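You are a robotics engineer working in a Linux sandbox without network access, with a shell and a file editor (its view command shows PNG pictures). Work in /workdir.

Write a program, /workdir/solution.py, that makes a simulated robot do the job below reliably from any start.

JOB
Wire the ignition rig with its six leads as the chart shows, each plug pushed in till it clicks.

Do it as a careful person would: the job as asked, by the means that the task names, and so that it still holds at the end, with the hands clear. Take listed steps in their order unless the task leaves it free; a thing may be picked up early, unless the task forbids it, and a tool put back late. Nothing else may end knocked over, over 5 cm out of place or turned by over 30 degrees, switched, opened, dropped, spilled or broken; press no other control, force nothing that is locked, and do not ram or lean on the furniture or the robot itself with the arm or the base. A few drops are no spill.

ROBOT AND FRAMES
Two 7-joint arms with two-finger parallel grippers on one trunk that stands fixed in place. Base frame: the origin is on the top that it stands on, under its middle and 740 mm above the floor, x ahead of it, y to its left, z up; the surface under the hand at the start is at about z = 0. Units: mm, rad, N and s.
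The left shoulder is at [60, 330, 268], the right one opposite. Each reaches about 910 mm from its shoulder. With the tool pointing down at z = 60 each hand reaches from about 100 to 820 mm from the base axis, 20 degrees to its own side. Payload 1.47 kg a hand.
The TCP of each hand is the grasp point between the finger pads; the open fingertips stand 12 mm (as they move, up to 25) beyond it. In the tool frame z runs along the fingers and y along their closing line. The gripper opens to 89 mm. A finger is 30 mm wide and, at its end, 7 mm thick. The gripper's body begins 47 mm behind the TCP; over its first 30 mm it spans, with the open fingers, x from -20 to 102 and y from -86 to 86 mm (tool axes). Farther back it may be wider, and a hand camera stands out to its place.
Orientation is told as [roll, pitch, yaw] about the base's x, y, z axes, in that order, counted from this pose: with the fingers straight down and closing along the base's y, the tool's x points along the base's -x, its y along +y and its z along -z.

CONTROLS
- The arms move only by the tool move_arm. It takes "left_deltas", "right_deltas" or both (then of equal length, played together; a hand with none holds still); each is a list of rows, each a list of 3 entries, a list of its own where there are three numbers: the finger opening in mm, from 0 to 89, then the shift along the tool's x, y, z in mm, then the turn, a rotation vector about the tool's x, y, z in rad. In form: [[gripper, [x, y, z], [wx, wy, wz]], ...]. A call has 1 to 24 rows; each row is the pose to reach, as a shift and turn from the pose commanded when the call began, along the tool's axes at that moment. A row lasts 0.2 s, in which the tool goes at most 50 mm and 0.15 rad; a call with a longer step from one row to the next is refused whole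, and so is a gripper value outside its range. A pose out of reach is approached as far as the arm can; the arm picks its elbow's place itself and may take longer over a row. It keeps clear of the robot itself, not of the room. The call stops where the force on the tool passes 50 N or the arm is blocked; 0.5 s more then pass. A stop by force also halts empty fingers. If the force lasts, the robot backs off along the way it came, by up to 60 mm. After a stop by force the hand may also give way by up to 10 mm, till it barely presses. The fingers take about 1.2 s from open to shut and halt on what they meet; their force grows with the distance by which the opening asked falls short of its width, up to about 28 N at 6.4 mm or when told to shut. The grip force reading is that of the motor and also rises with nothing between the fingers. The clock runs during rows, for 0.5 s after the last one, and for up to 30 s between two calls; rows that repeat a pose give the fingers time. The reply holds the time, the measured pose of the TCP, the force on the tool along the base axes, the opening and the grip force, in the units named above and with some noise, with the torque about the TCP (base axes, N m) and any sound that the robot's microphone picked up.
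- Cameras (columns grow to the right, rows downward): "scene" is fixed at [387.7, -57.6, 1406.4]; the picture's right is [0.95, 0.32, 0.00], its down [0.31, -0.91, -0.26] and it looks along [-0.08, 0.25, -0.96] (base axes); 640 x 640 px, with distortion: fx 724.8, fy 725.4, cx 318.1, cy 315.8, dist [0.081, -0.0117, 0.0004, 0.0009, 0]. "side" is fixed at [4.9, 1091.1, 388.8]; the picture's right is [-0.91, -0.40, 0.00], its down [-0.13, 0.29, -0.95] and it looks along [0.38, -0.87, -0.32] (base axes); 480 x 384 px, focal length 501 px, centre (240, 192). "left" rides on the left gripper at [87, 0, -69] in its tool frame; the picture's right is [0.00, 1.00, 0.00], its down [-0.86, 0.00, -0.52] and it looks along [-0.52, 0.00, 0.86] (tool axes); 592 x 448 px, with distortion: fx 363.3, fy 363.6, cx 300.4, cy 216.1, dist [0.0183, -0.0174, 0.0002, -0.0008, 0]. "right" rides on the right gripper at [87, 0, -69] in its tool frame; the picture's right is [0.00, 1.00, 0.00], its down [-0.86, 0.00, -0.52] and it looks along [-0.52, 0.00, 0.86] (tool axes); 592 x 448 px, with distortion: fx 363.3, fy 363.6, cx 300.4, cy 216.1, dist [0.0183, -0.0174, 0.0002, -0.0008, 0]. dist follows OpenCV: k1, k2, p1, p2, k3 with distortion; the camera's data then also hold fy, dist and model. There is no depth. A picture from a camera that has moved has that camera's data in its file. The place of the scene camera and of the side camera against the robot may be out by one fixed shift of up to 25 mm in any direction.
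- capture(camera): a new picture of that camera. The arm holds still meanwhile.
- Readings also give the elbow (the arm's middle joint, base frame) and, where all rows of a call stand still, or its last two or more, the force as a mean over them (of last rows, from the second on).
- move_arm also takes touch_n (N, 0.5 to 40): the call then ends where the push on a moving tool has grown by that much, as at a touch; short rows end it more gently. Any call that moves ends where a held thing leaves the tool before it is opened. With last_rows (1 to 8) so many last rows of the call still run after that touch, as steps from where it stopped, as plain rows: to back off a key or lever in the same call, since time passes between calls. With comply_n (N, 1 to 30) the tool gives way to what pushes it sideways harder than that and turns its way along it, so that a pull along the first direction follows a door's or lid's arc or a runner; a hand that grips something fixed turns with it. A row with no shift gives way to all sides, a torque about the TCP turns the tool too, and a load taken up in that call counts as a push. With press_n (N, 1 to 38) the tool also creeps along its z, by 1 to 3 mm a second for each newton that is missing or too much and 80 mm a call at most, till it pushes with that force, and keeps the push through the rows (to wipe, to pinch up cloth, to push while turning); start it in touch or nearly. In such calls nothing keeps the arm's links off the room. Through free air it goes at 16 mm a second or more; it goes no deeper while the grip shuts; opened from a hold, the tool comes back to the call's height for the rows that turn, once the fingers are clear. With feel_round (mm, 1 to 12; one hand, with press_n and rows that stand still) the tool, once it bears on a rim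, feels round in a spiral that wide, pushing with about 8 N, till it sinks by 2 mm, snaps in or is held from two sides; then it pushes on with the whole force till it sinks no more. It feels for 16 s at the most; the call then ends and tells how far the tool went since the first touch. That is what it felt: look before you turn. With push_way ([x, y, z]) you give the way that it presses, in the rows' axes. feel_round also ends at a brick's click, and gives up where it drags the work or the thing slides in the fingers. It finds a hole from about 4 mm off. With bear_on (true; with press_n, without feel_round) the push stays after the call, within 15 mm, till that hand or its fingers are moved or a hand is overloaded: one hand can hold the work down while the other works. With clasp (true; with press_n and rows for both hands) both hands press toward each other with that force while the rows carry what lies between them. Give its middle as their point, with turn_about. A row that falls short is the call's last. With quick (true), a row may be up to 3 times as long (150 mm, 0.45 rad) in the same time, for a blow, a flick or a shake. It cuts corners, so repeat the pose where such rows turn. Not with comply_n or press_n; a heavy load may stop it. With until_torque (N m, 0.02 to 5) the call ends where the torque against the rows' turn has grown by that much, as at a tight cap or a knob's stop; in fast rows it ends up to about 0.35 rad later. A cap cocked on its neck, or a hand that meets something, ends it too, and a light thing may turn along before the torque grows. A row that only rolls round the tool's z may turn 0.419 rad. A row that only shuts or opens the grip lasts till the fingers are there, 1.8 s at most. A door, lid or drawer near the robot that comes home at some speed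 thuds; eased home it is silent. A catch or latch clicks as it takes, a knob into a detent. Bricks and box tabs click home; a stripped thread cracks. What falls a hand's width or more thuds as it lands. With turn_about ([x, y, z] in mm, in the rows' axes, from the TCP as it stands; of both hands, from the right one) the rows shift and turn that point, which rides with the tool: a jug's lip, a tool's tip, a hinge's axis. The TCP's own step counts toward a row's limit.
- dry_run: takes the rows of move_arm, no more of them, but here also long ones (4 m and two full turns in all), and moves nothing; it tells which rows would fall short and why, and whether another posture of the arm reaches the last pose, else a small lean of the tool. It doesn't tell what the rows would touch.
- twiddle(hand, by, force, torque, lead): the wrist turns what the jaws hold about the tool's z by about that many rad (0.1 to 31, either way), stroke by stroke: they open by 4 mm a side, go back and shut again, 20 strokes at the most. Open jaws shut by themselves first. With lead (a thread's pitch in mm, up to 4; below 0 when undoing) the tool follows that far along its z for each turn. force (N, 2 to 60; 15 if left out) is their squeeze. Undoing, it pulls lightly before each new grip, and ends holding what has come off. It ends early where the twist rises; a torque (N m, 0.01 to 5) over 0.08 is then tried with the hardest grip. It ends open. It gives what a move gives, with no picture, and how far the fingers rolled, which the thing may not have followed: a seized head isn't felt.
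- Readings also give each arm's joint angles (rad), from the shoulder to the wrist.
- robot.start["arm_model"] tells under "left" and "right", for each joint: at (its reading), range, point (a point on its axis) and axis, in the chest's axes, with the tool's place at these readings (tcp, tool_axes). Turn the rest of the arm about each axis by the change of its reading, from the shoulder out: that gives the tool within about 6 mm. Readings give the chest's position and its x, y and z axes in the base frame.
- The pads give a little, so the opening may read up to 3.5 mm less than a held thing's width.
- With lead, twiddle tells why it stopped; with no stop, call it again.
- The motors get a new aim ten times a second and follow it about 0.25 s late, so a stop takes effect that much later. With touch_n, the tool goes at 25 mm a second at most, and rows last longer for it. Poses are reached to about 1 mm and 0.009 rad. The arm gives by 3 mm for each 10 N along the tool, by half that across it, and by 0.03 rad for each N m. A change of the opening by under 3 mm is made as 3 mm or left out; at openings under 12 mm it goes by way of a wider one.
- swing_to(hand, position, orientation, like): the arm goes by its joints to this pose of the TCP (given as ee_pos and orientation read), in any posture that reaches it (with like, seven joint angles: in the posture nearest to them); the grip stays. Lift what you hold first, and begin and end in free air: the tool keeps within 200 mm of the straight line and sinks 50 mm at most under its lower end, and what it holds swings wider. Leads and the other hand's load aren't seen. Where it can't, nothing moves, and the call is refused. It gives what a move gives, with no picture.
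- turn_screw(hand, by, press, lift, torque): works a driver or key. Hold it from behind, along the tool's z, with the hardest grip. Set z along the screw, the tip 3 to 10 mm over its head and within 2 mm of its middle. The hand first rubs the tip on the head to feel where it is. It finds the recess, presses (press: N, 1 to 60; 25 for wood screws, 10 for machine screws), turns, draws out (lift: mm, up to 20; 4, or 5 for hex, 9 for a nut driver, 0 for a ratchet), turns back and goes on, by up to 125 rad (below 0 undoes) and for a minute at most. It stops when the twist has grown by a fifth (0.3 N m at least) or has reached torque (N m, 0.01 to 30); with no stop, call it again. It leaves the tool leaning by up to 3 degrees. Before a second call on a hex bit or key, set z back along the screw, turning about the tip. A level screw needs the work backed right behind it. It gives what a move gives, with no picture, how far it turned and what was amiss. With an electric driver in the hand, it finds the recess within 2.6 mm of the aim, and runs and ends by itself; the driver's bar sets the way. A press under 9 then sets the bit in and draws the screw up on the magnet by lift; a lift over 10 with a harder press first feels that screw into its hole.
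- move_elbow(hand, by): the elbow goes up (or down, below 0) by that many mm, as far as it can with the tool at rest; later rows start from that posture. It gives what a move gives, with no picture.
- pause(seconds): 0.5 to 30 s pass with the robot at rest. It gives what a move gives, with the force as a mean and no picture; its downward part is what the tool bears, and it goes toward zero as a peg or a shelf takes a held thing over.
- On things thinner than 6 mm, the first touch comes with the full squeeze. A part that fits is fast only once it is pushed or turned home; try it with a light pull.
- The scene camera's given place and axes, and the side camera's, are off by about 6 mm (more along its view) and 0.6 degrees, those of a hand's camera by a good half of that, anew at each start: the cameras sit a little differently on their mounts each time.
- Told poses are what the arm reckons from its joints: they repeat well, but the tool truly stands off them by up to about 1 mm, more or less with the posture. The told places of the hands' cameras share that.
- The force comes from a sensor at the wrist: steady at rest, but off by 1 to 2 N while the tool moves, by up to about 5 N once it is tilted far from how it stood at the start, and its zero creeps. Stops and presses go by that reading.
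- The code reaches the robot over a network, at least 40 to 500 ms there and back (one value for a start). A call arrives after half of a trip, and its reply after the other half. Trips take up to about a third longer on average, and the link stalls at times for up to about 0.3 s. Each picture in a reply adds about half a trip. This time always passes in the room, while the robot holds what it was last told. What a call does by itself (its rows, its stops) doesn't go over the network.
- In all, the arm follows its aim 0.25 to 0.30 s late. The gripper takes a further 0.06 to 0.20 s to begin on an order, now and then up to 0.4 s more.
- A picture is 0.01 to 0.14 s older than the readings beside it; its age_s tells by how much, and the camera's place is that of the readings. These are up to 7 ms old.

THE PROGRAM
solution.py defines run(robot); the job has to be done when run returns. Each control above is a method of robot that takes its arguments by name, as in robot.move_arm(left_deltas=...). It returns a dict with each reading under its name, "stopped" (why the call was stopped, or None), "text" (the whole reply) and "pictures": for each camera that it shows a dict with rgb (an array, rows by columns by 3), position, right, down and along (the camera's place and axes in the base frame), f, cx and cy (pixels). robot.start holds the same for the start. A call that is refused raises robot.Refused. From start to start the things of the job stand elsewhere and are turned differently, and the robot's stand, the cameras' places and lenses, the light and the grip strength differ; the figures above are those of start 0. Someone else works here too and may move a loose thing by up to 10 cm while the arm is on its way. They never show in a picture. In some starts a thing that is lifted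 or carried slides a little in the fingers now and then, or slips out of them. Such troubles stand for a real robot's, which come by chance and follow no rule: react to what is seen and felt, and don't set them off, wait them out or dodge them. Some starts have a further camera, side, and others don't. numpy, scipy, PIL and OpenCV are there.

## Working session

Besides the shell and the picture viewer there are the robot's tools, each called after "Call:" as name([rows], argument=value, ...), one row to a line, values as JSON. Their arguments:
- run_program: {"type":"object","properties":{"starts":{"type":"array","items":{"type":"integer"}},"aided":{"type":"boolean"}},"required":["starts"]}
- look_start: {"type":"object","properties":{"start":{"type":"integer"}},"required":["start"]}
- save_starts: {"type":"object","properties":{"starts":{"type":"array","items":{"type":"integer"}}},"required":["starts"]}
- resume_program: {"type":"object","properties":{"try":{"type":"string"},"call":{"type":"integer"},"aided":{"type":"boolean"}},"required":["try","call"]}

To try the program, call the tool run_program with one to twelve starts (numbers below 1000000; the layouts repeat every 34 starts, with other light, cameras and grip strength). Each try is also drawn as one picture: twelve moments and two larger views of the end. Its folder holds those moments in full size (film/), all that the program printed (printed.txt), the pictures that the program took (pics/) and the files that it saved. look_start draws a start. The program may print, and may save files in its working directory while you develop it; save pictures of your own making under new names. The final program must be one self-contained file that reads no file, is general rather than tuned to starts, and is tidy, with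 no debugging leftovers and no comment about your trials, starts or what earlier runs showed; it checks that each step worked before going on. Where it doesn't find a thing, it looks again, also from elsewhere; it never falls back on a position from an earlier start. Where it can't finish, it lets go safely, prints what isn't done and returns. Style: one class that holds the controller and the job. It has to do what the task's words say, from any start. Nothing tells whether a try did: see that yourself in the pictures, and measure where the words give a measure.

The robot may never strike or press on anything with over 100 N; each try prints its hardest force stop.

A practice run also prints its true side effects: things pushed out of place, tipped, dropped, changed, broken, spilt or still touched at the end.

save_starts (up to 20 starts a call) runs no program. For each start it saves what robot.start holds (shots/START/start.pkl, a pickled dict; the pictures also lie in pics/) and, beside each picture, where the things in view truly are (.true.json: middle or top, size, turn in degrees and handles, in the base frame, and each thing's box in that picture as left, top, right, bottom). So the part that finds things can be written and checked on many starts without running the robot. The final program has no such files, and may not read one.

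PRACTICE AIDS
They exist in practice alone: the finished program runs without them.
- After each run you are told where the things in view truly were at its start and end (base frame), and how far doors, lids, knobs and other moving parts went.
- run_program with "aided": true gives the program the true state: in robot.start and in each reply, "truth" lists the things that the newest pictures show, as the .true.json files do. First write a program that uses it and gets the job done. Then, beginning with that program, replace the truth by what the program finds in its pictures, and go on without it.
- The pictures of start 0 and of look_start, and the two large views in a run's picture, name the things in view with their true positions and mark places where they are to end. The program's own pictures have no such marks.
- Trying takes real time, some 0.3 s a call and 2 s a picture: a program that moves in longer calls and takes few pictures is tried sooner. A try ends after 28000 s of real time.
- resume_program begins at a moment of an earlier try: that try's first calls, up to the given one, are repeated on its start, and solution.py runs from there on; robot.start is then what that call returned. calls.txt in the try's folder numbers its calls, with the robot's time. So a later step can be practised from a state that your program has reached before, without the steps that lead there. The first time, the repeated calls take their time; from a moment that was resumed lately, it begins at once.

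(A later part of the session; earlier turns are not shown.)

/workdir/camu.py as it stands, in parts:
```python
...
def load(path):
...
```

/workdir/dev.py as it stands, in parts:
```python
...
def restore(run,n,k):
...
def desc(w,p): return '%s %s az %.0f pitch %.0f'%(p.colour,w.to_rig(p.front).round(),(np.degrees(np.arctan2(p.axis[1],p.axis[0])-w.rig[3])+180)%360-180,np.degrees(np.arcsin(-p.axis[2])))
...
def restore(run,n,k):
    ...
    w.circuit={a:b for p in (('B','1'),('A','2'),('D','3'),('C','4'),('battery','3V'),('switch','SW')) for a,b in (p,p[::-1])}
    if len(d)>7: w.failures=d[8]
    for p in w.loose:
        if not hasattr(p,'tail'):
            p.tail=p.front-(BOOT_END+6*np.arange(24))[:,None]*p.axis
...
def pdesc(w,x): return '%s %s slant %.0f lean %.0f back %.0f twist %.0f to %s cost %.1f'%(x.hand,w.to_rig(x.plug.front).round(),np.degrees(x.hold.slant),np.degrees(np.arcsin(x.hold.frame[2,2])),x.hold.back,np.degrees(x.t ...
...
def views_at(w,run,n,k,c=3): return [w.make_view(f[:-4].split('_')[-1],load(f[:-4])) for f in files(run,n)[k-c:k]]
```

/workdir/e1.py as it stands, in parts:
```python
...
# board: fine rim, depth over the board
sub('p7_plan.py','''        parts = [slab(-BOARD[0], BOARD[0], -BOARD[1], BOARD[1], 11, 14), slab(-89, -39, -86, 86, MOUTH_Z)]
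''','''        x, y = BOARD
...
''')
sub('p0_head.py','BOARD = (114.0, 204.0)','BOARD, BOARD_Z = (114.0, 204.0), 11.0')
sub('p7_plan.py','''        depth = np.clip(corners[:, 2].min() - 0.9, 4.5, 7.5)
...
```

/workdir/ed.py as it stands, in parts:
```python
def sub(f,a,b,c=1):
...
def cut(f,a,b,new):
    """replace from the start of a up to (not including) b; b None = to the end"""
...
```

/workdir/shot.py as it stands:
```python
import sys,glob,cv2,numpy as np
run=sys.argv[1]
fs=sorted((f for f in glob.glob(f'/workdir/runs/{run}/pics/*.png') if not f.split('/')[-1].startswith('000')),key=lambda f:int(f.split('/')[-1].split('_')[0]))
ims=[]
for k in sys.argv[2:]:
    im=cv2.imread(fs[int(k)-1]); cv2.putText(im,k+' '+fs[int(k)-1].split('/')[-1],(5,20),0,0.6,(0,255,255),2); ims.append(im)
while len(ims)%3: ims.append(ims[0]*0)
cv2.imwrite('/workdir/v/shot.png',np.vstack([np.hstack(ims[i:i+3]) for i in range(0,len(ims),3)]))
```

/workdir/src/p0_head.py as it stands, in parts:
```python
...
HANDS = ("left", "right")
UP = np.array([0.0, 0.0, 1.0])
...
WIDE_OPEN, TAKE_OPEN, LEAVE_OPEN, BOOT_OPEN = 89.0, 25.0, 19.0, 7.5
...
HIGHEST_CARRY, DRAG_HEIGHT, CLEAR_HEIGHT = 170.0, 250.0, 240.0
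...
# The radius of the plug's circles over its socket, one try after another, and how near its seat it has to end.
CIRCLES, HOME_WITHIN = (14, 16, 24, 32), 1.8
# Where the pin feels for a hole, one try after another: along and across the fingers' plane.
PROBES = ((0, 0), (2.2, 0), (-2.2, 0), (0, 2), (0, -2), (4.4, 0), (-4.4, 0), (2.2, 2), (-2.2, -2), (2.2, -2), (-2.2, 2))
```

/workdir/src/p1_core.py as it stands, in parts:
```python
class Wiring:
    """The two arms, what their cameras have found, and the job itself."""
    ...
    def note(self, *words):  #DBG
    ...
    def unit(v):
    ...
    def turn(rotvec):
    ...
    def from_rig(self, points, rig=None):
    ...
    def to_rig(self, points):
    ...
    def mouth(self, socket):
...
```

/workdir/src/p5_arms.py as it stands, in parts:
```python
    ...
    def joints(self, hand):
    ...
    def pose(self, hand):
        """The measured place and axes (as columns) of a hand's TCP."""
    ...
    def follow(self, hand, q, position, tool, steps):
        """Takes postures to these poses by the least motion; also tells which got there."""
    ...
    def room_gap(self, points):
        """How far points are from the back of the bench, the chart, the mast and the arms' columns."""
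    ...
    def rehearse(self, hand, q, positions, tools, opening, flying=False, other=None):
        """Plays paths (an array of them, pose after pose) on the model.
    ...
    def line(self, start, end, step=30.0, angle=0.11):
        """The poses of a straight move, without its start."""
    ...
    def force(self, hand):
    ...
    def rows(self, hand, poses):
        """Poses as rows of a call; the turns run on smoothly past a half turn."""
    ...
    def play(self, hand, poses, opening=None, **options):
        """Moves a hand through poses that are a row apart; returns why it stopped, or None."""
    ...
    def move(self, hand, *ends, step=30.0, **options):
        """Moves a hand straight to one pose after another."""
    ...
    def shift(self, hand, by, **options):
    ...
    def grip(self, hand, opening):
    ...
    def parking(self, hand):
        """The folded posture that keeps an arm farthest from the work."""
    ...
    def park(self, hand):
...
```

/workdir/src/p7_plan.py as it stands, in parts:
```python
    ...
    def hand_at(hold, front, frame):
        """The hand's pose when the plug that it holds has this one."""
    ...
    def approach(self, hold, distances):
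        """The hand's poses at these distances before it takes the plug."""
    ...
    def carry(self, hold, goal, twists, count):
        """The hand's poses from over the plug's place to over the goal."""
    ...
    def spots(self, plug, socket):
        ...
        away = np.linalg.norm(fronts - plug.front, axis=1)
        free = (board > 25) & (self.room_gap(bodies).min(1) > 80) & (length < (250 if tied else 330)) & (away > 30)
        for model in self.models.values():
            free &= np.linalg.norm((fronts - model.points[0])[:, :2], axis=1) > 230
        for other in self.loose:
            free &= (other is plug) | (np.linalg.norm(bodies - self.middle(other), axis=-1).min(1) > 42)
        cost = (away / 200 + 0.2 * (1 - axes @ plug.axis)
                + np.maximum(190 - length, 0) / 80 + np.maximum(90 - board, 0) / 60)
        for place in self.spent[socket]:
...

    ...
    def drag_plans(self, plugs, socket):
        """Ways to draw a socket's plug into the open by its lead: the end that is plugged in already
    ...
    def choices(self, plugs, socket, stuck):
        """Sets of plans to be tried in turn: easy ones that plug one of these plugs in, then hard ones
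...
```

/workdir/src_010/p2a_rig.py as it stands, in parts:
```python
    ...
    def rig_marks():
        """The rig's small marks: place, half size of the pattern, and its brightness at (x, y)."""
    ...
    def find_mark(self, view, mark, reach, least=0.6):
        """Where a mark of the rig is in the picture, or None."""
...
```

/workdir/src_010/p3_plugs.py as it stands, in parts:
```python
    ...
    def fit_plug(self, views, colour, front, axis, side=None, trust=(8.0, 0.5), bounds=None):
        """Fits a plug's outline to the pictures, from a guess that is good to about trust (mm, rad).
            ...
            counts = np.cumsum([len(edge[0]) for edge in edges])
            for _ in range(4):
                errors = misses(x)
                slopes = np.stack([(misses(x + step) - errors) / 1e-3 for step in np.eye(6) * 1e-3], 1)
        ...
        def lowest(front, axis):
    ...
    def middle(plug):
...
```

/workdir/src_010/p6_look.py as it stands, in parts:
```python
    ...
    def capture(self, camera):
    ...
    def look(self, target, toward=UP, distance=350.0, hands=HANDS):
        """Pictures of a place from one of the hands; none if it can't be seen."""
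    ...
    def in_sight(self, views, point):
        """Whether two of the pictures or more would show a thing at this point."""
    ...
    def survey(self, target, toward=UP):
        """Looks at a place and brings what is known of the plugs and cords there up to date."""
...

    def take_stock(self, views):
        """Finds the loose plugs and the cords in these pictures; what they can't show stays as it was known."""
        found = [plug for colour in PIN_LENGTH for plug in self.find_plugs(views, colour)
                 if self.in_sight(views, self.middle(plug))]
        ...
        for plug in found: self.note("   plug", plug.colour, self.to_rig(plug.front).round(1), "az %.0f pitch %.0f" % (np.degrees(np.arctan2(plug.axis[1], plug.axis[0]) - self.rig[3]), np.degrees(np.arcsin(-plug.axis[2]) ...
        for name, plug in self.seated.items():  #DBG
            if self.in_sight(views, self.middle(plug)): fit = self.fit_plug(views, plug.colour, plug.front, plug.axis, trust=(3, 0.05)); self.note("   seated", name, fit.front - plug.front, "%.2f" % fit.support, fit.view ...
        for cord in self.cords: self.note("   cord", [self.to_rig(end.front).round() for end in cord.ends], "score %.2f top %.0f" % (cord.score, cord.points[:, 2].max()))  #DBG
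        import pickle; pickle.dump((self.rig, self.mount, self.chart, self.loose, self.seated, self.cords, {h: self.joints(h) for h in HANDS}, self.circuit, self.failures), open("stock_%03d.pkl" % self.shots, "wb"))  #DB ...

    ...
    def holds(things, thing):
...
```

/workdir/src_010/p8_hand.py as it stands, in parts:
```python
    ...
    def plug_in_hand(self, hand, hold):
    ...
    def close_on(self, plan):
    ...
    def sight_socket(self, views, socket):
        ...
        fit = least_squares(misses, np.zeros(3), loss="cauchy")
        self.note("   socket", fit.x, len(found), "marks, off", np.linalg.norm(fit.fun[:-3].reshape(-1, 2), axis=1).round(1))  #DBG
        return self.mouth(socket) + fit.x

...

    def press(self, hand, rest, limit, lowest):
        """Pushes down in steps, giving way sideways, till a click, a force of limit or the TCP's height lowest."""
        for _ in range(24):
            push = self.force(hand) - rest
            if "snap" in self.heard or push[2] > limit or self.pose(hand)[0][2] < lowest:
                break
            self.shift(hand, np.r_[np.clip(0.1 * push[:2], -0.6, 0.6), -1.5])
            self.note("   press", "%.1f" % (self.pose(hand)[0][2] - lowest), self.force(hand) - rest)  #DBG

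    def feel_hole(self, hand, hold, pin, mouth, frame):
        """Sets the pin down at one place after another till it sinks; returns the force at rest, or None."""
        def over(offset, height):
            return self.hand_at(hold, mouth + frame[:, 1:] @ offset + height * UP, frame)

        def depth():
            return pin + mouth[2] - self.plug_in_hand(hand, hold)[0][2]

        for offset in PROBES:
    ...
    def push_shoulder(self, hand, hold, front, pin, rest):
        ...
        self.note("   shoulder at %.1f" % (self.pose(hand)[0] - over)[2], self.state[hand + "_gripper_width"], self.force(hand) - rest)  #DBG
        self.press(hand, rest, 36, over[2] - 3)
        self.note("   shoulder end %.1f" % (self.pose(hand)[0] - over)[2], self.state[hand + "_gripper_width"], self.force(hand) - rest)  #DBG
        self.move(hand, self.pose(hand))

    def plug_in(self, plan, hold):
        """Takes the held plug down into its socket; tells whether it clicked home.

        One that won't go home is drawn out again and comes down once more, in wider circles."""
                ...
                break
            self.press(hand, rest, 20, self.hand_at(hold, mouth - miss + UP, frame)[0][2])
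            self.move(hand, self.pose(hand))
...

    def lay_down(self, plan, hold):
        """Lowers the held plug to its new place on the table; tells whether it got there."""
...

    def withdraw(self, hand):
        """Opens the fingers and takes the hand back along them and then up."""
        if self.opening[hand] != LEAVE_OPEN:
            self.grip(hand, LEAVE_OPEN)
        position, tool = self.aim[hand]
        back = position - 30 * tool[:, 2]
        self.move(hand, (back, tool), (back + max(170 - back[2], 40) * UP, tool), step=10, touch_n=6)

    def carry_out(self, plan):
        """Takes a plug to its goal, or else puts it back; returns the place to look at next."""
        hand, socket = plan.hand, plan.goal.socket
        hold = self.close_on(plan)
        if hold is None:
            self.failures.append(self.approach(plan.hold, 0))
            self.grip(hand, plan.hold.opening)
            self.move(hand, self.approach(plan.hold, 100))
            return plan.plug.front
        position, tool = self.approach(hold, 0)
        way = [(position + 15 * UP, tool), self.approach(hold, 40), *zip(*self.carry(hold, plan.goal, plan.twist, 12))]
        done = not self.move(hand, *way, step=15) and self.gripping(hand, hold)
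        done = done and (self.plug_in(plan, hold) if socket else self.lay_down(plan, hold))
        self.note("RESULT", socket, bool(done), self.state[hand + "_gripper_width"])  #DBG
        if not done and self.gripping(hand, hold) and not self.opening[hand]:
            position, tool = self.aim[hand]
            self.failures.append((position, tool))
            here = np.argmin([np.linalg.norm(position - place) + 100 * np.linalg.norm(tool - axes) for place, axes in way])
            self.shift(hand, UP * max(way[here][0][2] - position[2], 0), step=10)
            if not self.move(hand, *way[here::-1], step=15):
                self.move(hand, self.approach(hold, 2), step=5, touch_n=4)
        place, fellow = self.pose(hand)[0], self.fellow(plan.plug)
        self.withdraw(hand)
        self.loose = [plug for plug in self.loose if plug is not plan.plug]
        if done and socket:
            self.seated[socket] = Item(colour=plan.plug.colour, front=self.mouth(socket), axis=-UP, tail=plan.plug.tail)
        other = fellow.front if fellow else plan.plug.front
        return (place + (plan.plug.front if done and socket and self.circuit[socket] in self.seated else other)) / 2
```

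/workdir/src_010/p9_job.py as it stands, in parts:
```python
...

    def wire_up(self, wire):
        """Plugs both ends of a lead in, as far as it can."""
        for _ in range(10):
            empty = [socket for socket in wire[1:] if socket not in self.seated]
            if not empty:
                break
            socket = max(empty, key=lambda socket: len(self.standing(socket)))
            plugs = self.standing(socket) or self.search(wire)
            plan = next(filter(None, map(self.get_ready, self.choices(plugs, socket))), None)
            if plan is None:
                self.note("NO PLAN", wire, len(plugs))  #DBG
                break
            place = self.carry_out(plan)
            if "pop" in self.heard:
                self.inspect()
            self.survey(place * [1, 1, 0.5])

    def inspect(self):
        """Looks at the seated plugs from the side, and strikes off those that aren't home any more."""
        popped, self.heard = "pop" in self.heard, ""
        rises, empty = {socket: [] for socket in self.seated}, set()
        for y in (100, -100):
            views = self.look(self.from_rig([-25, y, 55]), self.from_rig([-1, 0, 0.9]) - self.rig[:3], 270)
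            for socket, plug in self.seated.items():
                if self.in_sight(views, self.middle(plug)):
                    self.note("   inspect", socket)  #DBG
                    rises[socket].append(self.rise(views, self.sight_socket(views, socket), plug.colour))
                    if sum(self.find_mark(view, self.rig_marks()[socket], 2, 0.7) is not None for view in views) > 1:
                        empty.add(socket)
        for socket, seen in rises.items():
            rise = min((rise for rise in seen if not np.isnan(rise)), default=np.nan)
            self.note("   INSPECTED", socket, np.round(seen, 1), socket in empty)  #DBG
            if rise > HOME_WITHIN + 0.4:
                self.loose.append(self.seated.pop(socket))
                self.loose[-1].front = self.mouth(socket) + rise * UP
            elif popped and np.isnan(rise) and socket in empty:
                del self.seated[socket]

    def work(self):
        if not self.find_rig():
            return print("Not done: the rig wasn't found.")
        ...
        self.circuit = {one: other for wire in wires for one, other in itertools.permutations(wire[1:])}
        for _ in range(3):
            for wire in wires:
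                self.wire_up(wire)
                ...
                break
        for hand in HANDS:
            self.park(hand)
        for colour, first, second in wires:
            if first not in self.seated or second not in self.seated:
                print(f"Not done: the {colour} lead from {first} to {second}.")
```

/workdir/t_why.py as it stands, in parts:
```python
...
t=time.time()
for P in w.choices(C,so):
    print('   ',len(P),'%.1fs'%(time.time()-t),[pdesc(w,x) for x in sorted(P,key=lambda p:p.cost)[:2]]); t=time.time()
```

```bash
cd /workdir; cat > e2.py <<'E'
from ed import *
cut('p8_hand.py','    def press(self','    def feel_hole','''    def press(self, hand, rest, limit, lowest):
        """Pushes down in steps, giving way sideways, till a click, a force of limit or the TCP's height lowest.

        Returns the force after each step."""
        pushes = [self.force(hand) - rest]
        while ("snap" not in self.heard and pushes[-1][2] <= limit and self.pose(hand)[0][2] >= lowest
               and len(pushes) < 25):
            self.shift(hand, np.r_[np.clip(0.1 * pushes[-1][:2], -0.6, 0.6), -1.5])
            pushes.append(self.force(hand) - rest)
            self.note("   press", "%.1f" % (self.pose(hand)[0][2] - lowest), pushes[-1])  #DBG
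        return np.array(pushes)[:, 2]

    def clicked_home(self, pushes):
        """Whether the plug clicked and gave way. With a cord under its face it may click, but stays hard."""
        return "snap" in self.heard and pushes[-1] < pushes.max() - 1.5

''')
sub('p8_hand.py','''        self.press(hand, rest, 36, over[2] - 3)
''','''        pushes = self.press(hand, rest, 28, over[2] - 3)
''')
sub('p8_hand.py','''  #DBG
        self.move(hand, self.pose(hand))

    def plug_in(''','''  #DBG
        self.move(hand, self.pose(hand))
        return pushes

    def plug_in(''')
cut('p8_hand.py','            self.press(hand, rest, 20,','    def lay_down','''            pushes = self.press(hand, rest, 20, self.hand_at(hold, mouth - miss + UP, frame)[0][2])
            self.move(hand, self.pose(hand))
            if self.clicked_home(pushes):
                return True
            seat = mouth - miss + frame[:, 2] * ((self.plug_in_hand(hand, hold)[0] - mouth + miss) @ frame[:, 2])
            blocked = pushes[-1] > 20 and radius in CIRCLES[:2]
            if "snap" in self.heard or not (blocked or self.rise([self.capture(hand)], mouth, colour) > pin - 2):
                if "snap" not in self.heard and self.clicked_home(self.push_shoulder(hand, hold, seat, pin, rest)):
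                    return True
                self.grip(hand, LEAVE_OPEN)
                rise = np.nan_to_num(self.rise([self.capture(hand)], mouth, colour))
                if "snap" in self.heard and (rise < HOME_WITHIN or radius == CIRCLES[-1]):
                    return True
                self.move(hand, self.hand_at(hold, seat + max(rise, 1) * UP, frame), step=4, touch_n=5)
                self.grip(hand, 0.0)
            self.note("   AGAIN", "snap" in self.heard)  #DBG
            if not self.gripping(hand, hold):
                break
            self.draw_out(hand, pin + 45)
        return False

    def draw_out(self, hand, height):
        """Lifts the held plug straight up. If it comes out of a socket, its pop is no cause for alarm."""
        heard = self.heard
        self.shift(hand, height * UP, step=5)
        self.heard = heard

''')
sub('p0_head.py','(14, 16, 24, 32), 1.8','(14, 16, 24, 32), 1.0')
cut('p8_hand.py','    def withdraw(',None,'''    def withdraw(self, hand):
        """Opens the fingers and takes the hand back along them and then up.

        Where a cord has caught on the hand, it sinks, moves or turns aside and tries again."""
        if self.opening[hand] != LEAVE_OPEN:
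            self.grip(hand, LEAVE_OPEN)
        position, tool = self.aim[hand]
        self.move(hand, (position - 30 * tool[:, 2], tool), step=10, touch_n=6)
        low = self.aim[hand][0]
        for x, y, spin in ESCAPES:
            here = self.aim[hand][0]
            if x or y or spin:
                self.note("   CAUGHT", x, y, spin, here)  #DBG
                place = np.r_[low[:2], max(here[2] - 50, 115)]
                side = self.unit(tool[:, 1] * [1, 1, 0])
                aside = place + x * np.cross(side, UP) + y * side
                self.move(hand, (place, tool), (aside, self.turn(spin * UP) @ tool), step=10, touch_n=5)
            stop = self.shift(hand, UP * max(CLEAR_HEIGHT - self.aim[hand][0][2], 40), step=10, touch_n=5)
            if stop in (None, "fell short"):
                return
        self.shift(hand, 60 * UP, step=5)

    def carry_out(self, plan):
        """Takes a plug to its goal, or else puts it back; returns the place to look at next."""
        hand, socket = plan.hand, plan.goal.socket
        hold = self.close_on(plan)
        if hold is None:
            self.failures.append(self.approach(plan.hold, 0))
            self.grip(hand, plan.hold.opening)
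            self.move(hand, self.approach(plan.hold, 45), step=10, touch_n=6)
            self.withdraw(hand)
            return plan.plug.front
        self.seated.pop(socket, None)
        self.draw_out(hand, 15)
        way = [self.aim[hand], self.approach(hold, 40), *zip(*self.carry(hold, plan.goal, plan.twist, 12))]
        if plan.goal.detour:
            self.move(hand, *way, step=15, touch_n=7)
        done = not self.move(hand, *way[-1 if plan.goal.detour else 1:], step=15) and self.gripping(hand, hold)
        done = done and (self.plug_in(plan, hold) if socket else self.lay_down(plan, hold))
        self.note("RESULT", socket, bool(done), self.state[hand + "_gripper_width"])  #DBG
        if not done and self.gripping(hand, hold) and not self.opening[hand]:
            position, tool = self.aim[hand]
            self.failures.append((position, tool))
            here = np.argmin([np.linalg.norm(position - place) + 100 * np.linalg.norm(tool - axes)
                              for place, axes in way])
            self.shift(hand, UP * max(way[here][0][2] - position[2], 0), step=10)
            if not self.move(hand, *way[here::-1], step=15):
                self.move(hand, self.approach(hold, 2), step=5, touch_n=4)
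        place, fellow = self.pose(hand)[0], self.fellow(plan.plug)
        self.withdraw(hand)
        self.loose = [plug for plug in self.loose if plug is not plan.plug]
        if done and socket:
            self.seated[socket] = Item(colour=plan.plug.colour, front=self.mouth(socket), axis=-UP, tail=plan.plug.tail)
        other = fellow.front if fellow and not (done and socket and self.circuit[socket] in self.seated) else plan.plug.front
        return (place + (plan.goal.spot if plan.goal.detour else other)) / 2
''')
sub('p0_head.py','''# Where the pin feels''','''# How the hand tries to get out of a cord, one try after another: along and across the fingers' plane, and a turn.
ESCAPES = ((0, 0, 0), (-50, 0, 0), (0, 50, 0), (0, -50, 0), (50, 0, 0), (0, 0, 1.2), (0, 0, -1.2))
# Where the pin feels''')
sub('p6_look.py','''    def take_stock(self, views):
        """Finds the loose plugs and the cords in these pictures; what they can't show stays as it was known."""
''','''    def check_seats(self, views):
        """Strikes off the seated plugs that these pictures show to be gone, and a pop for each."""
        for socket, plug in list(self.seated.items()):
            fit = self.fit_plug(views, plug.colour, plug.front, plug.axis, trust=(3, 0.05))
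            bare = sum(self.find_mark(view, self.rig_marks()[socket], 2, 0.7) is not None for view in views)
            if fit.views: self.note("   seated", socket, fit.front - plug.front, "%.2f" % fit.support, fit.views, bare)  #DBG
            if (bare > 1 and fit.support < 0.5) or (fit.views > 1 and fit.support < 0.2):
                self.note("   GONE", socket)  #DBG
                del self.seated[socket]
                self.heard = self.heard.replace("pop", "", 1)

    def take_stock(self, views):
        """Finds the loose plugs and the cords in these pictures; what they can't show stays as it was known."""
        self.check_seats(views)
''')
cut('p6_look.py','        for name, plug in self.seated.items():  #DBG','        for cord in self.cords: self.note','')
sub('p6_look.py','self.circuit, self.failures)','self.circuit, self.failures, self.spent)')
cut('p9_job.py','    def wire_up','    def work','''    def wire_up(self, wire):
        """Plugs both ends of a lead in, as far as it can."""
        for attempt in range(10):
            empty = [socket for socket in wire[1:] if socket not in self.seated]
            if not empty:
                break
            socket = max(empty, key=lambda socket: len(self.standing(socket)))
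            plugs = self.standing(socket) or self.search(wire)
            plan = next(filter(None, map(self.get_ready, self.choices(plugs, socket, stuck=attempt == 6))), None)
            if plan is None:
                self.note("NO PLAN", wire, len(plugs))  #DBG
                break
            if plan.goal.spot is not None:
                self.spent[socket].append(plan.goal.spot)
            self.survey(self.carry_out(plan) * [1, 1, 0.5])
            if "pop" in self.heard:
                self.inspect()

    def inspect(self):
        """Looks the seated plugs over from above and, while one that was heard to pop isn't found, from the side."""
        for y in (100, -100):
            self.survey(self.from_rig([-25, y, 40]))
        rises = {socket: [] for socket in self.seated}
        for y, toward in ((100, (-1, 0, 0.9)), (-100, (-1, 0, 0.9)), (90, (0, 1, 0.9)), (-90, (0, -1, 0.9))):
            if "pop" not in self.heard:
                return
            views = self.look(self.from_rig([-25, y, 55]), self.from_rig(toward) - self.rig[:3], 270)
            self.check_seats(views)
            for socket, plug in self.seated.items():
                if self.in_sight(views, self.middle(plug)):
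                    rises[socket].append(self.rise(views, self.sight_socket(views, socket), plug.colour))
        lifted = [(min((rise for rise in rises[socket] if not np.isnan(rise)), default=0), socket)
                  for socket in self.seated]
        self.note("   LIFTED", lifted)  #DBG
        for rise, socket in sorted(lifted, reverse=True)[:self.heard.count("pop")]:
            if rise > 2.5:
                self.loose.append(self.seated.pop(socket))
                self.loose[-1].front = self.mouth(socket) + rise * UP
        self.heard = ""

''')
sub('p9_job.py','for _ in range(3):\n            for wire','for _ in range(4):\n            for wire')
E
python e2.py; python - <<'E'
import re
s=open('/workdir/dev.py').read()
s=s.replace("    if len(d)>7: w.failures=d[8]\n","    if len(d)>7: w.failures=d[8]\n    if len(d)>9: w.spent=d[9]\n")
open('/workdir/dev.py','w').write(s)
s=open('/workdir/t_why.py').read().replace("w.choices(C,so)","w.choices(C,so,False)")
open('/workdir/t_why.py','w').write(s)
E
cat > t_ch3.py <<'E'
from dev import *
for a in sys.argv[1:]:
    run,n,k,colour,so=a.split(','); w=restore(run,int(n),int(k))
    wire=(colour,so,w.circuit[so]) if so in ('A','B','C','D','battery','switch') else (colour,w.circuit[so],so)
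    C=w.candidates(wire); print(a,[desc(w,p) for p in C]); t=time.time()
    for P in w.choices(C,so,False):
        print('   ',len(P),'%.1fs'%(time.time()-t),[pdesc(w,x)+(' via %s'%w.to_rig(x.goal.detour[1]).round() if x.goal.detour else '') for x in sorted(P,key=lambda p:p.cost)[:1]]); t=time.time()
E
python build.py; python t_ch3.py 010,2,92,red,3V 010,2,108,orange,4 010,2,160,blue,SW 010,1,19,orange,1 010,15,29,orange,A; ls runs/010_start15/stock* | head -5
```

```text
1875 lines
010,2,92,red,3V ['red [-151.  208.    7.] az 121 pitch 0']
    0 0.0s []
    0 2.6s []
    0 1.8s []
    114 5.5s ['left [-48. 157.  41.] slant 35 lean 0 back 22 twist 0 to battery cost 0.6 via [-271.  380.  251.]']
010,2,108,orange,4 ['orange [ 158. -229.    7.] az -73 pitch 0']
    0 0.4s []
    0 1.9s []
    0 2.1s []
    175 6.2s ['right [ 19. -50.  41.] slant 35 lean 0 back 22 twist 0 to C cost 0.9 via [  48. -385.  251.]']
010,2,160,blue,SW ['blue [-49. -80.  49.] az -71 pitch -1']
    0 0.1s []
    0 0.2s []
    0 0.4s []
    265 8.7s ['right [ -48. -158.   41.] slant 35 lean 0 back 22 twist 0 to switch cost 1.5 via [ 131. -414.  251.]']
010,1,19,orange,1 ['orange [ 63. 239.   7.] az 52 pitch 0']
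    0 0.0s []
    5 0.5s ['left [ 63. 239.   7.] slant -90 lean -0 back 22 twist 4 to  [ 96. 305.   9.] az 56 pitch -0 cost 3.8']
    3 0.8s ['left [ 63. 239.   7.] slant 90 lean 0 back 82 twist 9 to  [ 96. 305.   9.] az 56 pitch -0 cost 4.1']
    120 3.5s ['left [19. 50. 41.] slant 35 lean 0 back 22 twist 0 to B cost 1.3 via [-157.  353.  250.]']
010,15,29,orange,A ['orange [ 31. 310.   7.] az -67 pitch -0', 'orange [ -8. 294.   7.] az -67 pitch -0']
    0 1.2s []
    66 8.4s ['right [ -8. 294.   7.] slant 55 lean 0 back 28 twist 40 to A cost 3.0']
    53 13.8s ['right [ 31. 310.   7.] slant 90 lean 0 back 82 twist 28 to  [102. 326.   9.] az -42 pitch -0 cost 3.8']
    0 0.0s []
runs/010_start15/stock_009.pkl
runs/010_start15/stock_019.pkl
runs/010_start15/stock_029.pkl
runs/010_start15/stock_035.pkl
runs/010_start15/stock_041.pkl
```

```bash
cd /workdir; cat > e3.py <<'E'
from ed import *
sub('p7_plan.py','''        free = (board > 25) & (self.room_gap(bodies).min(1) > 80) & (length < (250 if tied else 330)) & (away > 30)
        for model in self.models.values():
            free &= np.linalg.norm((fronts - model.points[0])[:, :2], axis=1) > 230
''','''        shoulders = np.array([model.points[0][:2] for model in self.models.values()])
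        room = np.minimum(self.room_gap(bodies).min(1) - 80,
                          np.linalg.norm(fronts[:, None, :2] - shoulders, axis=-1).min(1) - 230)
        free = (board > 25) & (room > 0) & (length < (250 if tied else 330)) & (away > 30)
''')
sub('p7_plan.py','''        cost = (away / 200 + 0.2 * (1 - axes @ plug.axis)
''','''        cost = (away / 200 + 0.2 * (1 - axes @ plug.axis) + np.maximum(60 - room, 0) / 70
''')
sub('p8_hand.py','self.draw_out(hand, 15)','self.draw_out(hand, 20)')
sub('p8_hand.py','''        self.loose = [plug for plug in self.loose if plug is not plan.plug]
''','''        moved = (plan.plug, fellow) if plan.goal.detour else (plan.plug,)
        self.loose = [plug for plug in self.loose if not self.holds(moved, plug)]
''')
E
python e3.py
cat > src_run_resume.py <<'E'


def run(robot):
    if robot.start["time"] > 1:
        exec(open('/workdir/exp_resume.py').read(), globals())
        return experiment(robot)
    Wiring(robot).work()
E
cat > exp_resume.py <<'E'
import pickle,os,glob
def revive(robot,run,n,k):
    class R:
        start=pickle.load(open(f'/workdir/shots/{n}/start.pkl','rb'))
        def __getattr__(s,a): return getattr(robot,a)
    w=Wiring(R()); d=pickle.load(open(f'/workdir/runs/{run}_start{n}/stock_{k:03d}.pkl','rb'))
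    w.rig,w.mount,w.chart,w.loose,w.seated,w.cords,J,w.circuit=d[:8]
    w.parked={h:w.parking(h) for h in HANDS}
    w.state=robot.pause(seconds=0.5); w.aim={h:w.pose(h) for h in HANDS}
    return w
def experiment(robot):
    n=int(os.getcwd().split('start')[-1].split('_')[0].split('/')[0])
    k,hand={15:(177,'right'),0:(153,'left')}[n]
    ks=[int(f[-7:-4]) for f in glob.glob(f'/workdir/runs/010_start{n}/stock*')]
    w=revive(robot,'010',n,max(x for x in ks if x<=k)); w.opening[hand]=LEAVE_OPEN; w.active=hand
    p0,tool=w.aim[hand]; print('tool',tool.round(2).tolist(),p0)
    w.move(hand,(p0-30*tool[:,2],tool),step=10,touch_n=6)
    f0,t0=w.force(hand),np.array(w.state[hand+'_wrist_torque'])
    for i in range(45):
        w.shift(hand,4*UP); f=w.force(hand)-f0; t=np.array(w.state[hand+'_wrist_torque'])-t0
        if np.linalg.norm(f)>1: w.note(w.pose(hand)[0][2],'F',f@tool,'T',t@tool*1000,'point',(np.cross(f,t*1000)/(f@f))@tool)
        if np.linalg.norm(f)>3.5: break
    for c in (hand,'scene'): w.capture(c)
    w.move(hand,(p0-30*tool[:,2],tool),(p0,tool),step=10,touch_n=6)
    w.withdraw(hand); w.note('end',w.pose(hand)[0],w.heard)
    for c in (hand,'scene'): w.capture(c)
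E
python build.py src_run_resume.py; grep -E " 126[3-9]\.[0-9] s" runs/010_start15/calls.txt; grep -E " 12(0[9]|1[0-6])\.[0-9] s" runs/010_start0/calls.txt; python t_ch3.py 010,2,92,red,3V
```

```text
1880 lines
725 1263.1 s move_arm
726 1263.9 s move_arm
727 1265.1 s move_arm
728 1265.2 s capture
729 1269.4 s move_arm
678 1209.6 s move_arm
679 1211.5 s move_arm
680 1211.6 s capture
681 1216.4 s move_arm
010,2,92,red,3V ['red [-151.  208.    7.] az 121 pitch 0']
    0 0.0s []
    0 2.6s []
    0 1.8s []
    101 5.8s ['left [-48. 157.  41.] slant 35 lean 0 back 22 twist 0 to battery cost 0.8 via [-161.  451.  251.]']
```

Call:
resume_program(try="010_start15", call=728)

```text
start 15: the program ran to its end; ended at 1290 s after 22 calls; force stops 0; side effects: none; picture: runs/011_start15/film.png
truly, at the start (base frame, mm): spark lead middle [95.0, 111.0, 2.0]; orange plug middle [186.0, 51.0, 7.0], turned -44.0 degrees; orange plug middle [202.0, 90.0, 7.0], turned -23.0 degrees; spark lead middle [250.0, 141.0, 2.0]; orange plug middle [352.0, 104.0, 7.0], turned -30.0 degrees; orange plug middle [359.0, 146.0, 7.0], turned -10.0 degrees; spark lead middle [729.0, -439.0, 2.0]; orange plug middle [635.0, -382.0, 7.0], turned -67.0 degrees; orange plug middle [664.0, -351.0, 7.0], turned -40.0 degrees; spark lead middle [743.0, -344.0, 2.0]; orange plug middle [664.0, -269.0, 7.0], turned -79.0 degrees; orange plug middle [698.0, -245.0, 7.0], turned -52.0 degrees; red lead middle [103.0, -53.0, 2.0]; red plug middle [135.0, -155.0, 7.0], turned -107.0 degrees; red plug middle [172.0, -135.0, 7.0], turned -65.0 degrees; blue lead middle [612.0, -461.0, 2.0]
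truly, at the end (base frame, mm): spark lead middle [162.0, 156.0, 2.0]; orange plug middle [193.0, 33.0, 7.0], turned -108.0 degrees; orange plug middle [289.0, 176.0, 7.0], turned -63.0 degrees; spark lead middle [320.0, -162.0, 77.0]; orange plug middle [388.0, -107.0, 52.0], turned -29.0 degrees; orange plug middle [340.0, -166.0, 52.0], turned 18.0 degrees; spark lead middle [439.0, -204.0, 73.0]; orange plug middle [529.0, -248.0, 52.0], turned 79.0 degrees; orange plug middle [379.0, -206.0, 52.0], turned 98.0 degrees; spark lead middle [431.0, -237.0, 65.0]; orange plug middle [459.0, -178.0, 52.0], turned 44.0 degrees; orange plug middle [400.0, -226.0, 52.0], turned 39.0 degrees; red lead middle [273.0, -143.0, 53.0]; red plug middle [320.0, -146.0, 54.0], turned 91.0 degrees; red plug middle [264.0, -78.0, 54.0], turned 78.0 degrees; blue lead middle [401.0, -278.0, 96.0]
tool [[-0.1, -0.99, 0.11], [-0.7, 0.15, 0.7], [-0.71, -0.01, -0.7]] [ 417.3 -252.8   95.2]
1273.8 143.7 F [ 0.85 -0.02  0.56] T [-25.25  32.43  -3.35] point [-17.53 -10.97  25.97]
1274.6 147.7 F [1.03 0.36 0.52] T [32.02 36.82 -4.31] point [-14.2   14.46  18.02]
1275.4 150.7 F [ 0.92 -0.04  0.49] T [-25.25  32.43  -3.35] point [-14.59  -8.62  26.52]
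1276.2 155.2 F [ 1.04 -0.25  0.52] T [-48.35  13.93  -8.24] point [ -3.66 -11.63   1.81]
1277.0 159.4 F [ 0.99 -0.02  0.71] T [-12.14  21.16  -2.22] point [-10.05  -4.3   14.01]
1277.9 163.0 F [ 1.7  -0.04  1.13] T [  1.82  18.24 -16.24] point [-4.79  7.13  7.47]
1278.7 166.5 F [ 3.09 -0.29  2.85] T [ 21.7   76.23 -22.77] point [-11.86   7.44  13.61]
1290.1 end [ 413.6 -274.   239.9]
```

```bash
cd /workdir; python shot.py 011_start15 1 2 3 4; ls runs/011_start15/pics | tail
```

```text
787_right.json
787_right.png
803_right.json
803_right.png
804_scene.json
804_scene.png
808_right.json
808_right.png
809_scene.json
809_scene.pngTraceback (most recent call last):
  File "/workdir/shot.py", line 8, in <module>
    cv2.imwrite('/workdir/v/shot.png',np.vstack([np.hstack(ims[i:i+3]) for i in range(0,len(ims),3)]))
                                                 ~~~~~~~~~^^^^^^^^^^^^
    return _nx.concatenate(arrs, 1, dtype=dtype, casting=casting)
           ~~~~~~~~~~~~~~~^^^^^^^^^^^^^^^^^^^^^^^^^^^^^^^^^^^^^^^
ValueError: all the input array dimensions except for the concatenation axis must match exactly, but along dimension 0, the array at index 0 has size 448 and the array at index 2 has size 640
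```

```bash
cd /workdir; python - <<'E'
import cv2,numpy as np
a=cv2.imread('runs/011_start15/pics/803_right.png'); b=cv2.imread('runs/011_start15/pics/804_scene.png'); c=cv2.imread('runs/011_start15/pics/808_right.png')
cv2.imwrite('v/shot.png',np.hstack([a,cv2.resize(b,(448,448)),c]))
E
```

```text
(no output)
```

View /workdir/v/shot.png

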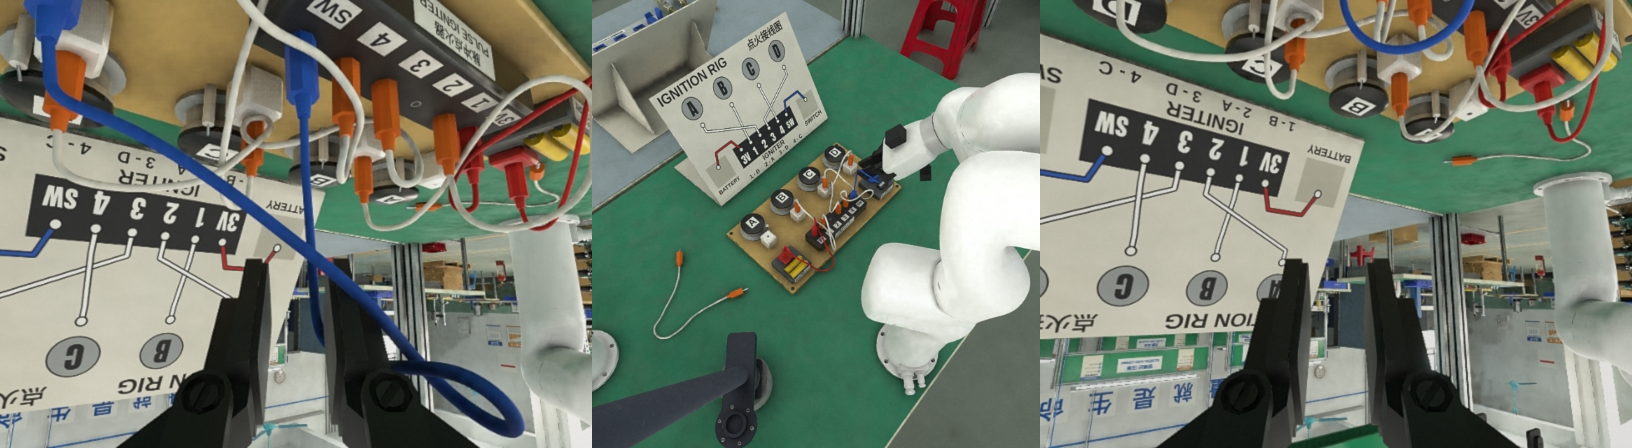

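```bash
cd /workdir; cat > e4.py <<'E'
from ed import *
cut('p8_hand.py','    def withdraw(','    def carry_out','''    def way_up(self, hand):
        """The poses that lift the hand clear. It turns its fingers down as far as it can: cords slide off them."""
        position, tool = self.aim[hand]
        tipping = self.unit(np.cross(tool[:, 2], -UP)) * np.arccos(np.clip(-tool[2, 2], -1, 1))
        heights = np.maximum(position[2] + np.array([20, 40, 60]), [115, 145, CLEAR_HEIGHT])
        for share in (0.9, 0.5, 0.0):
            tools = [tool] + 2 * [self.turn(share * tipping) @ tool]
            ends = [self.aim[hand]] + [(np.r_[position[:2], z], axes) for z, axes in zip(heights, tools)]
            poses = [pose for start, end in zip(ends, ends[1:]) for pose in self.line(start, end, 10, 0.07)]
            positions, tools = map(np.array, zip(*poses))
            _, room, gap = self.rehearse(hand, self.joints(hand)[None], positions[None], tools[None], LEAVE_OPEN)
            if room[0] > 0.03 and gap[0] > 2:
                break
        return poses

    def withdraw(self, hand):
        """Opens the fingers and takes the hand back along them and then up.

        Where a cord has caught on the hand, it sinks, moves or turns aside and tries again."""
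        if self.opening[hand] != LEAVE_OPEN:
            self.grip(hand, LEAVE_OPEN)
        self.shift(hand, -30 * self.aim[hand][1][:, 2], step=10, touch_n=6)
        stop, (position, tool) = self.play(hand, self.way_up(hand), touch_n=4), self.aim[hand]
        place, side = np.r_[position[:2], max(position[2] - 60, 115)], self.unit(tool[:, 1] * [1, 1, 0])
        for along, across, spin in ESCAPES:
            if stop in (None, "fell short"):
                return
            self.note("   CAUGHT", along, across, spin, self.aim[hand][0])  #DBG
            aside = place + along * np.cross(side, UP) + across * side
            self.move(hand, (place, tool), (aside, self.turn(spin * UP) @ tool), step=10, touch_n=5)
            stop = self.play(hand, self.way_up(hand), touch_n=5)
        if stop:
            self.play(hand, self.way_up(hand))

''')
sub('p0_head.py','ESCAPES = ((0, 0, 0), (-50, 0, 0), (0, 50, 0), (0, -50, 0), (50, 0, 0), (0, 0, 1.2), (0, 0, -1.2))','ESCAPES = ((0, 0, 0), (-40, 0, 0), (0, 40, 0), (0, -40, 0), (0, 0, 1.2), (0, 0, -1.2), (40, 0, 0))')
sub('p8_hand.py','''        self.note("   socket", fit.x, len(found), "marks, off", np.linalg.norm(fit.fun[:-3].reshape(-1, 2), axis=1).round(1))  #DBG
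''','''        self.note("   socket", fit.x, len(found))  #DBG
''')
sub('p9_job.py','''        for hand in HANDS:
            self.park(hand)
''','''        for hand in HANDS:
            self.park(hand)
        print(*["."] * 60, sep="\\n")  #DBG
''')
E
python e4.py; python build.py; python lint.py | head -20; cat > t_w.py <<'E'
from dev import *
w=restore('010',15,175) if 0 else restore('010',2,92)
p=w.candidates(('red','battery','3V'))
pl=sorted(w.drag_plans(p,'3V'),key=lambda p:p.cost)[0]
q=pl.q; pos,tool=w.approach(pl.hold,0); q,ok=w.follow('left',q,pos-30*tool[:,2],tool,10); w.state['left_joint angles']=q; w.aim['left']=(pos-30*tool[:,2],tool)
P=w.way_up('left'); print(len(P),[ (round(a[2]),round(b[2,2],2)) for a,b in P]); print(w.rows('left',P)[:3])
V=views_at(w,'010',2,92); w.note=lambda *a:print(*a); w.check_seats(V)
w=restore('010',15,188); w.note=lambda *a:print(*a); w.heard='pop'; w.check_seats(views_at(w,'010',15,188));w.check_seats(views_at(w,'010',15,194)); print(w.heard)
E
python t_w.py
```

```text
1890 lines
unknown attrs []
unused methods [] unused attrs set()
unused globals []
undefined x top
undefined s top
undefined y top
undefined z top
undefined r top
long lines [190, 585, 775, 793, 911, 1009, 1317, 1583, 1763]
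20 [(108, np.float64(-0.82)), (118, np.float64(-0.82)), (122, np.float64(-0.86)), (125, np.float64(-0.89)), (128, np.float64(-0.92)), (132, np.float64(-0.94)), (135, np.float64(-0.96)), (138, np.float64(-0.98)), (142, np.float64(-0.99)), (145, np.float64(-1.0)), (154, np.float64(-1.0)), (164, np.float64(-1.0)), (174, np.float64(-1.0)), (183, np.float64(-1.0)), (192, np.float64(-1.0)), (202, np.float64(-1.0)), (212, np.float64(-1.0)), (221, np.float64(-1.0)), (230, np.float64(-1.0)), (240, np.float64(-1.0))]
[[89.0, [-5.7357643635104605, 0.0, -8.191520442889917], [0.0, 0.0, 0.0]], [89.0, [-11.471528727020921, 0.0, -16.383040885779835], [0.0, 0.0, 0.0]], [89.0, [-13.3848495725327, 0.0, -19.11554623755562], [9.11281162745156e-18, 0.06872233929727677, 1.2804061661155204e-17]]]
   seated B [-0.01 -0.04  0.45] 1.00 1 0
   seated 1 [-0.22  0.02  1.17] 0.79 3 0
   seated A [-0.18 -0.13 -0.17] 0.86 3 0
   seated 2 [-0.23 -0.3  -1.45] 0.71 3 0
   seated B [ 0.32 -0.23 -0.44] 0.91 3 0
   seated 1 [0.29 0.06 0.4 ] 0.88 3 0
   seated 3V [-6.38  5.69 -4.84] 0.48 3 0
   seated C [ 0.08 -0.54 -0.51] 0.84 3 0
   seated 4 [ 0.08 -0.01  0.24] 0.91 3 0
   seated D [-0.73 -0.33  0.83] 0.87 3 0
   seated 3 [-0.12 -0.42  0.51] 0.85 3 0
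   GONE SW
   seated B [-0.41  0.93 -0.37] 0.89 3 0
   seated 1 [-0.54  0.99 -0.31] 0.89 3 0
   seated battery [ 0.55 -0.57  1.37] 0.75 2 0
   seated 3V [-0.89  0.31 -0.15] 0.60 3 0
   seated C [-0.06  1.74 -0.28] 0.74 3 0
   seated 4 [-0.25  1.13 -1.75] 0.71 3 0
   seated D [-0.95  0.45  0.59] 0.86 3 0
   seated 3 [-0.6   0.81 -0.76] 0.88 3 0
   seated switch [-0.36  2.   -0.68] 0.62 2 0
```

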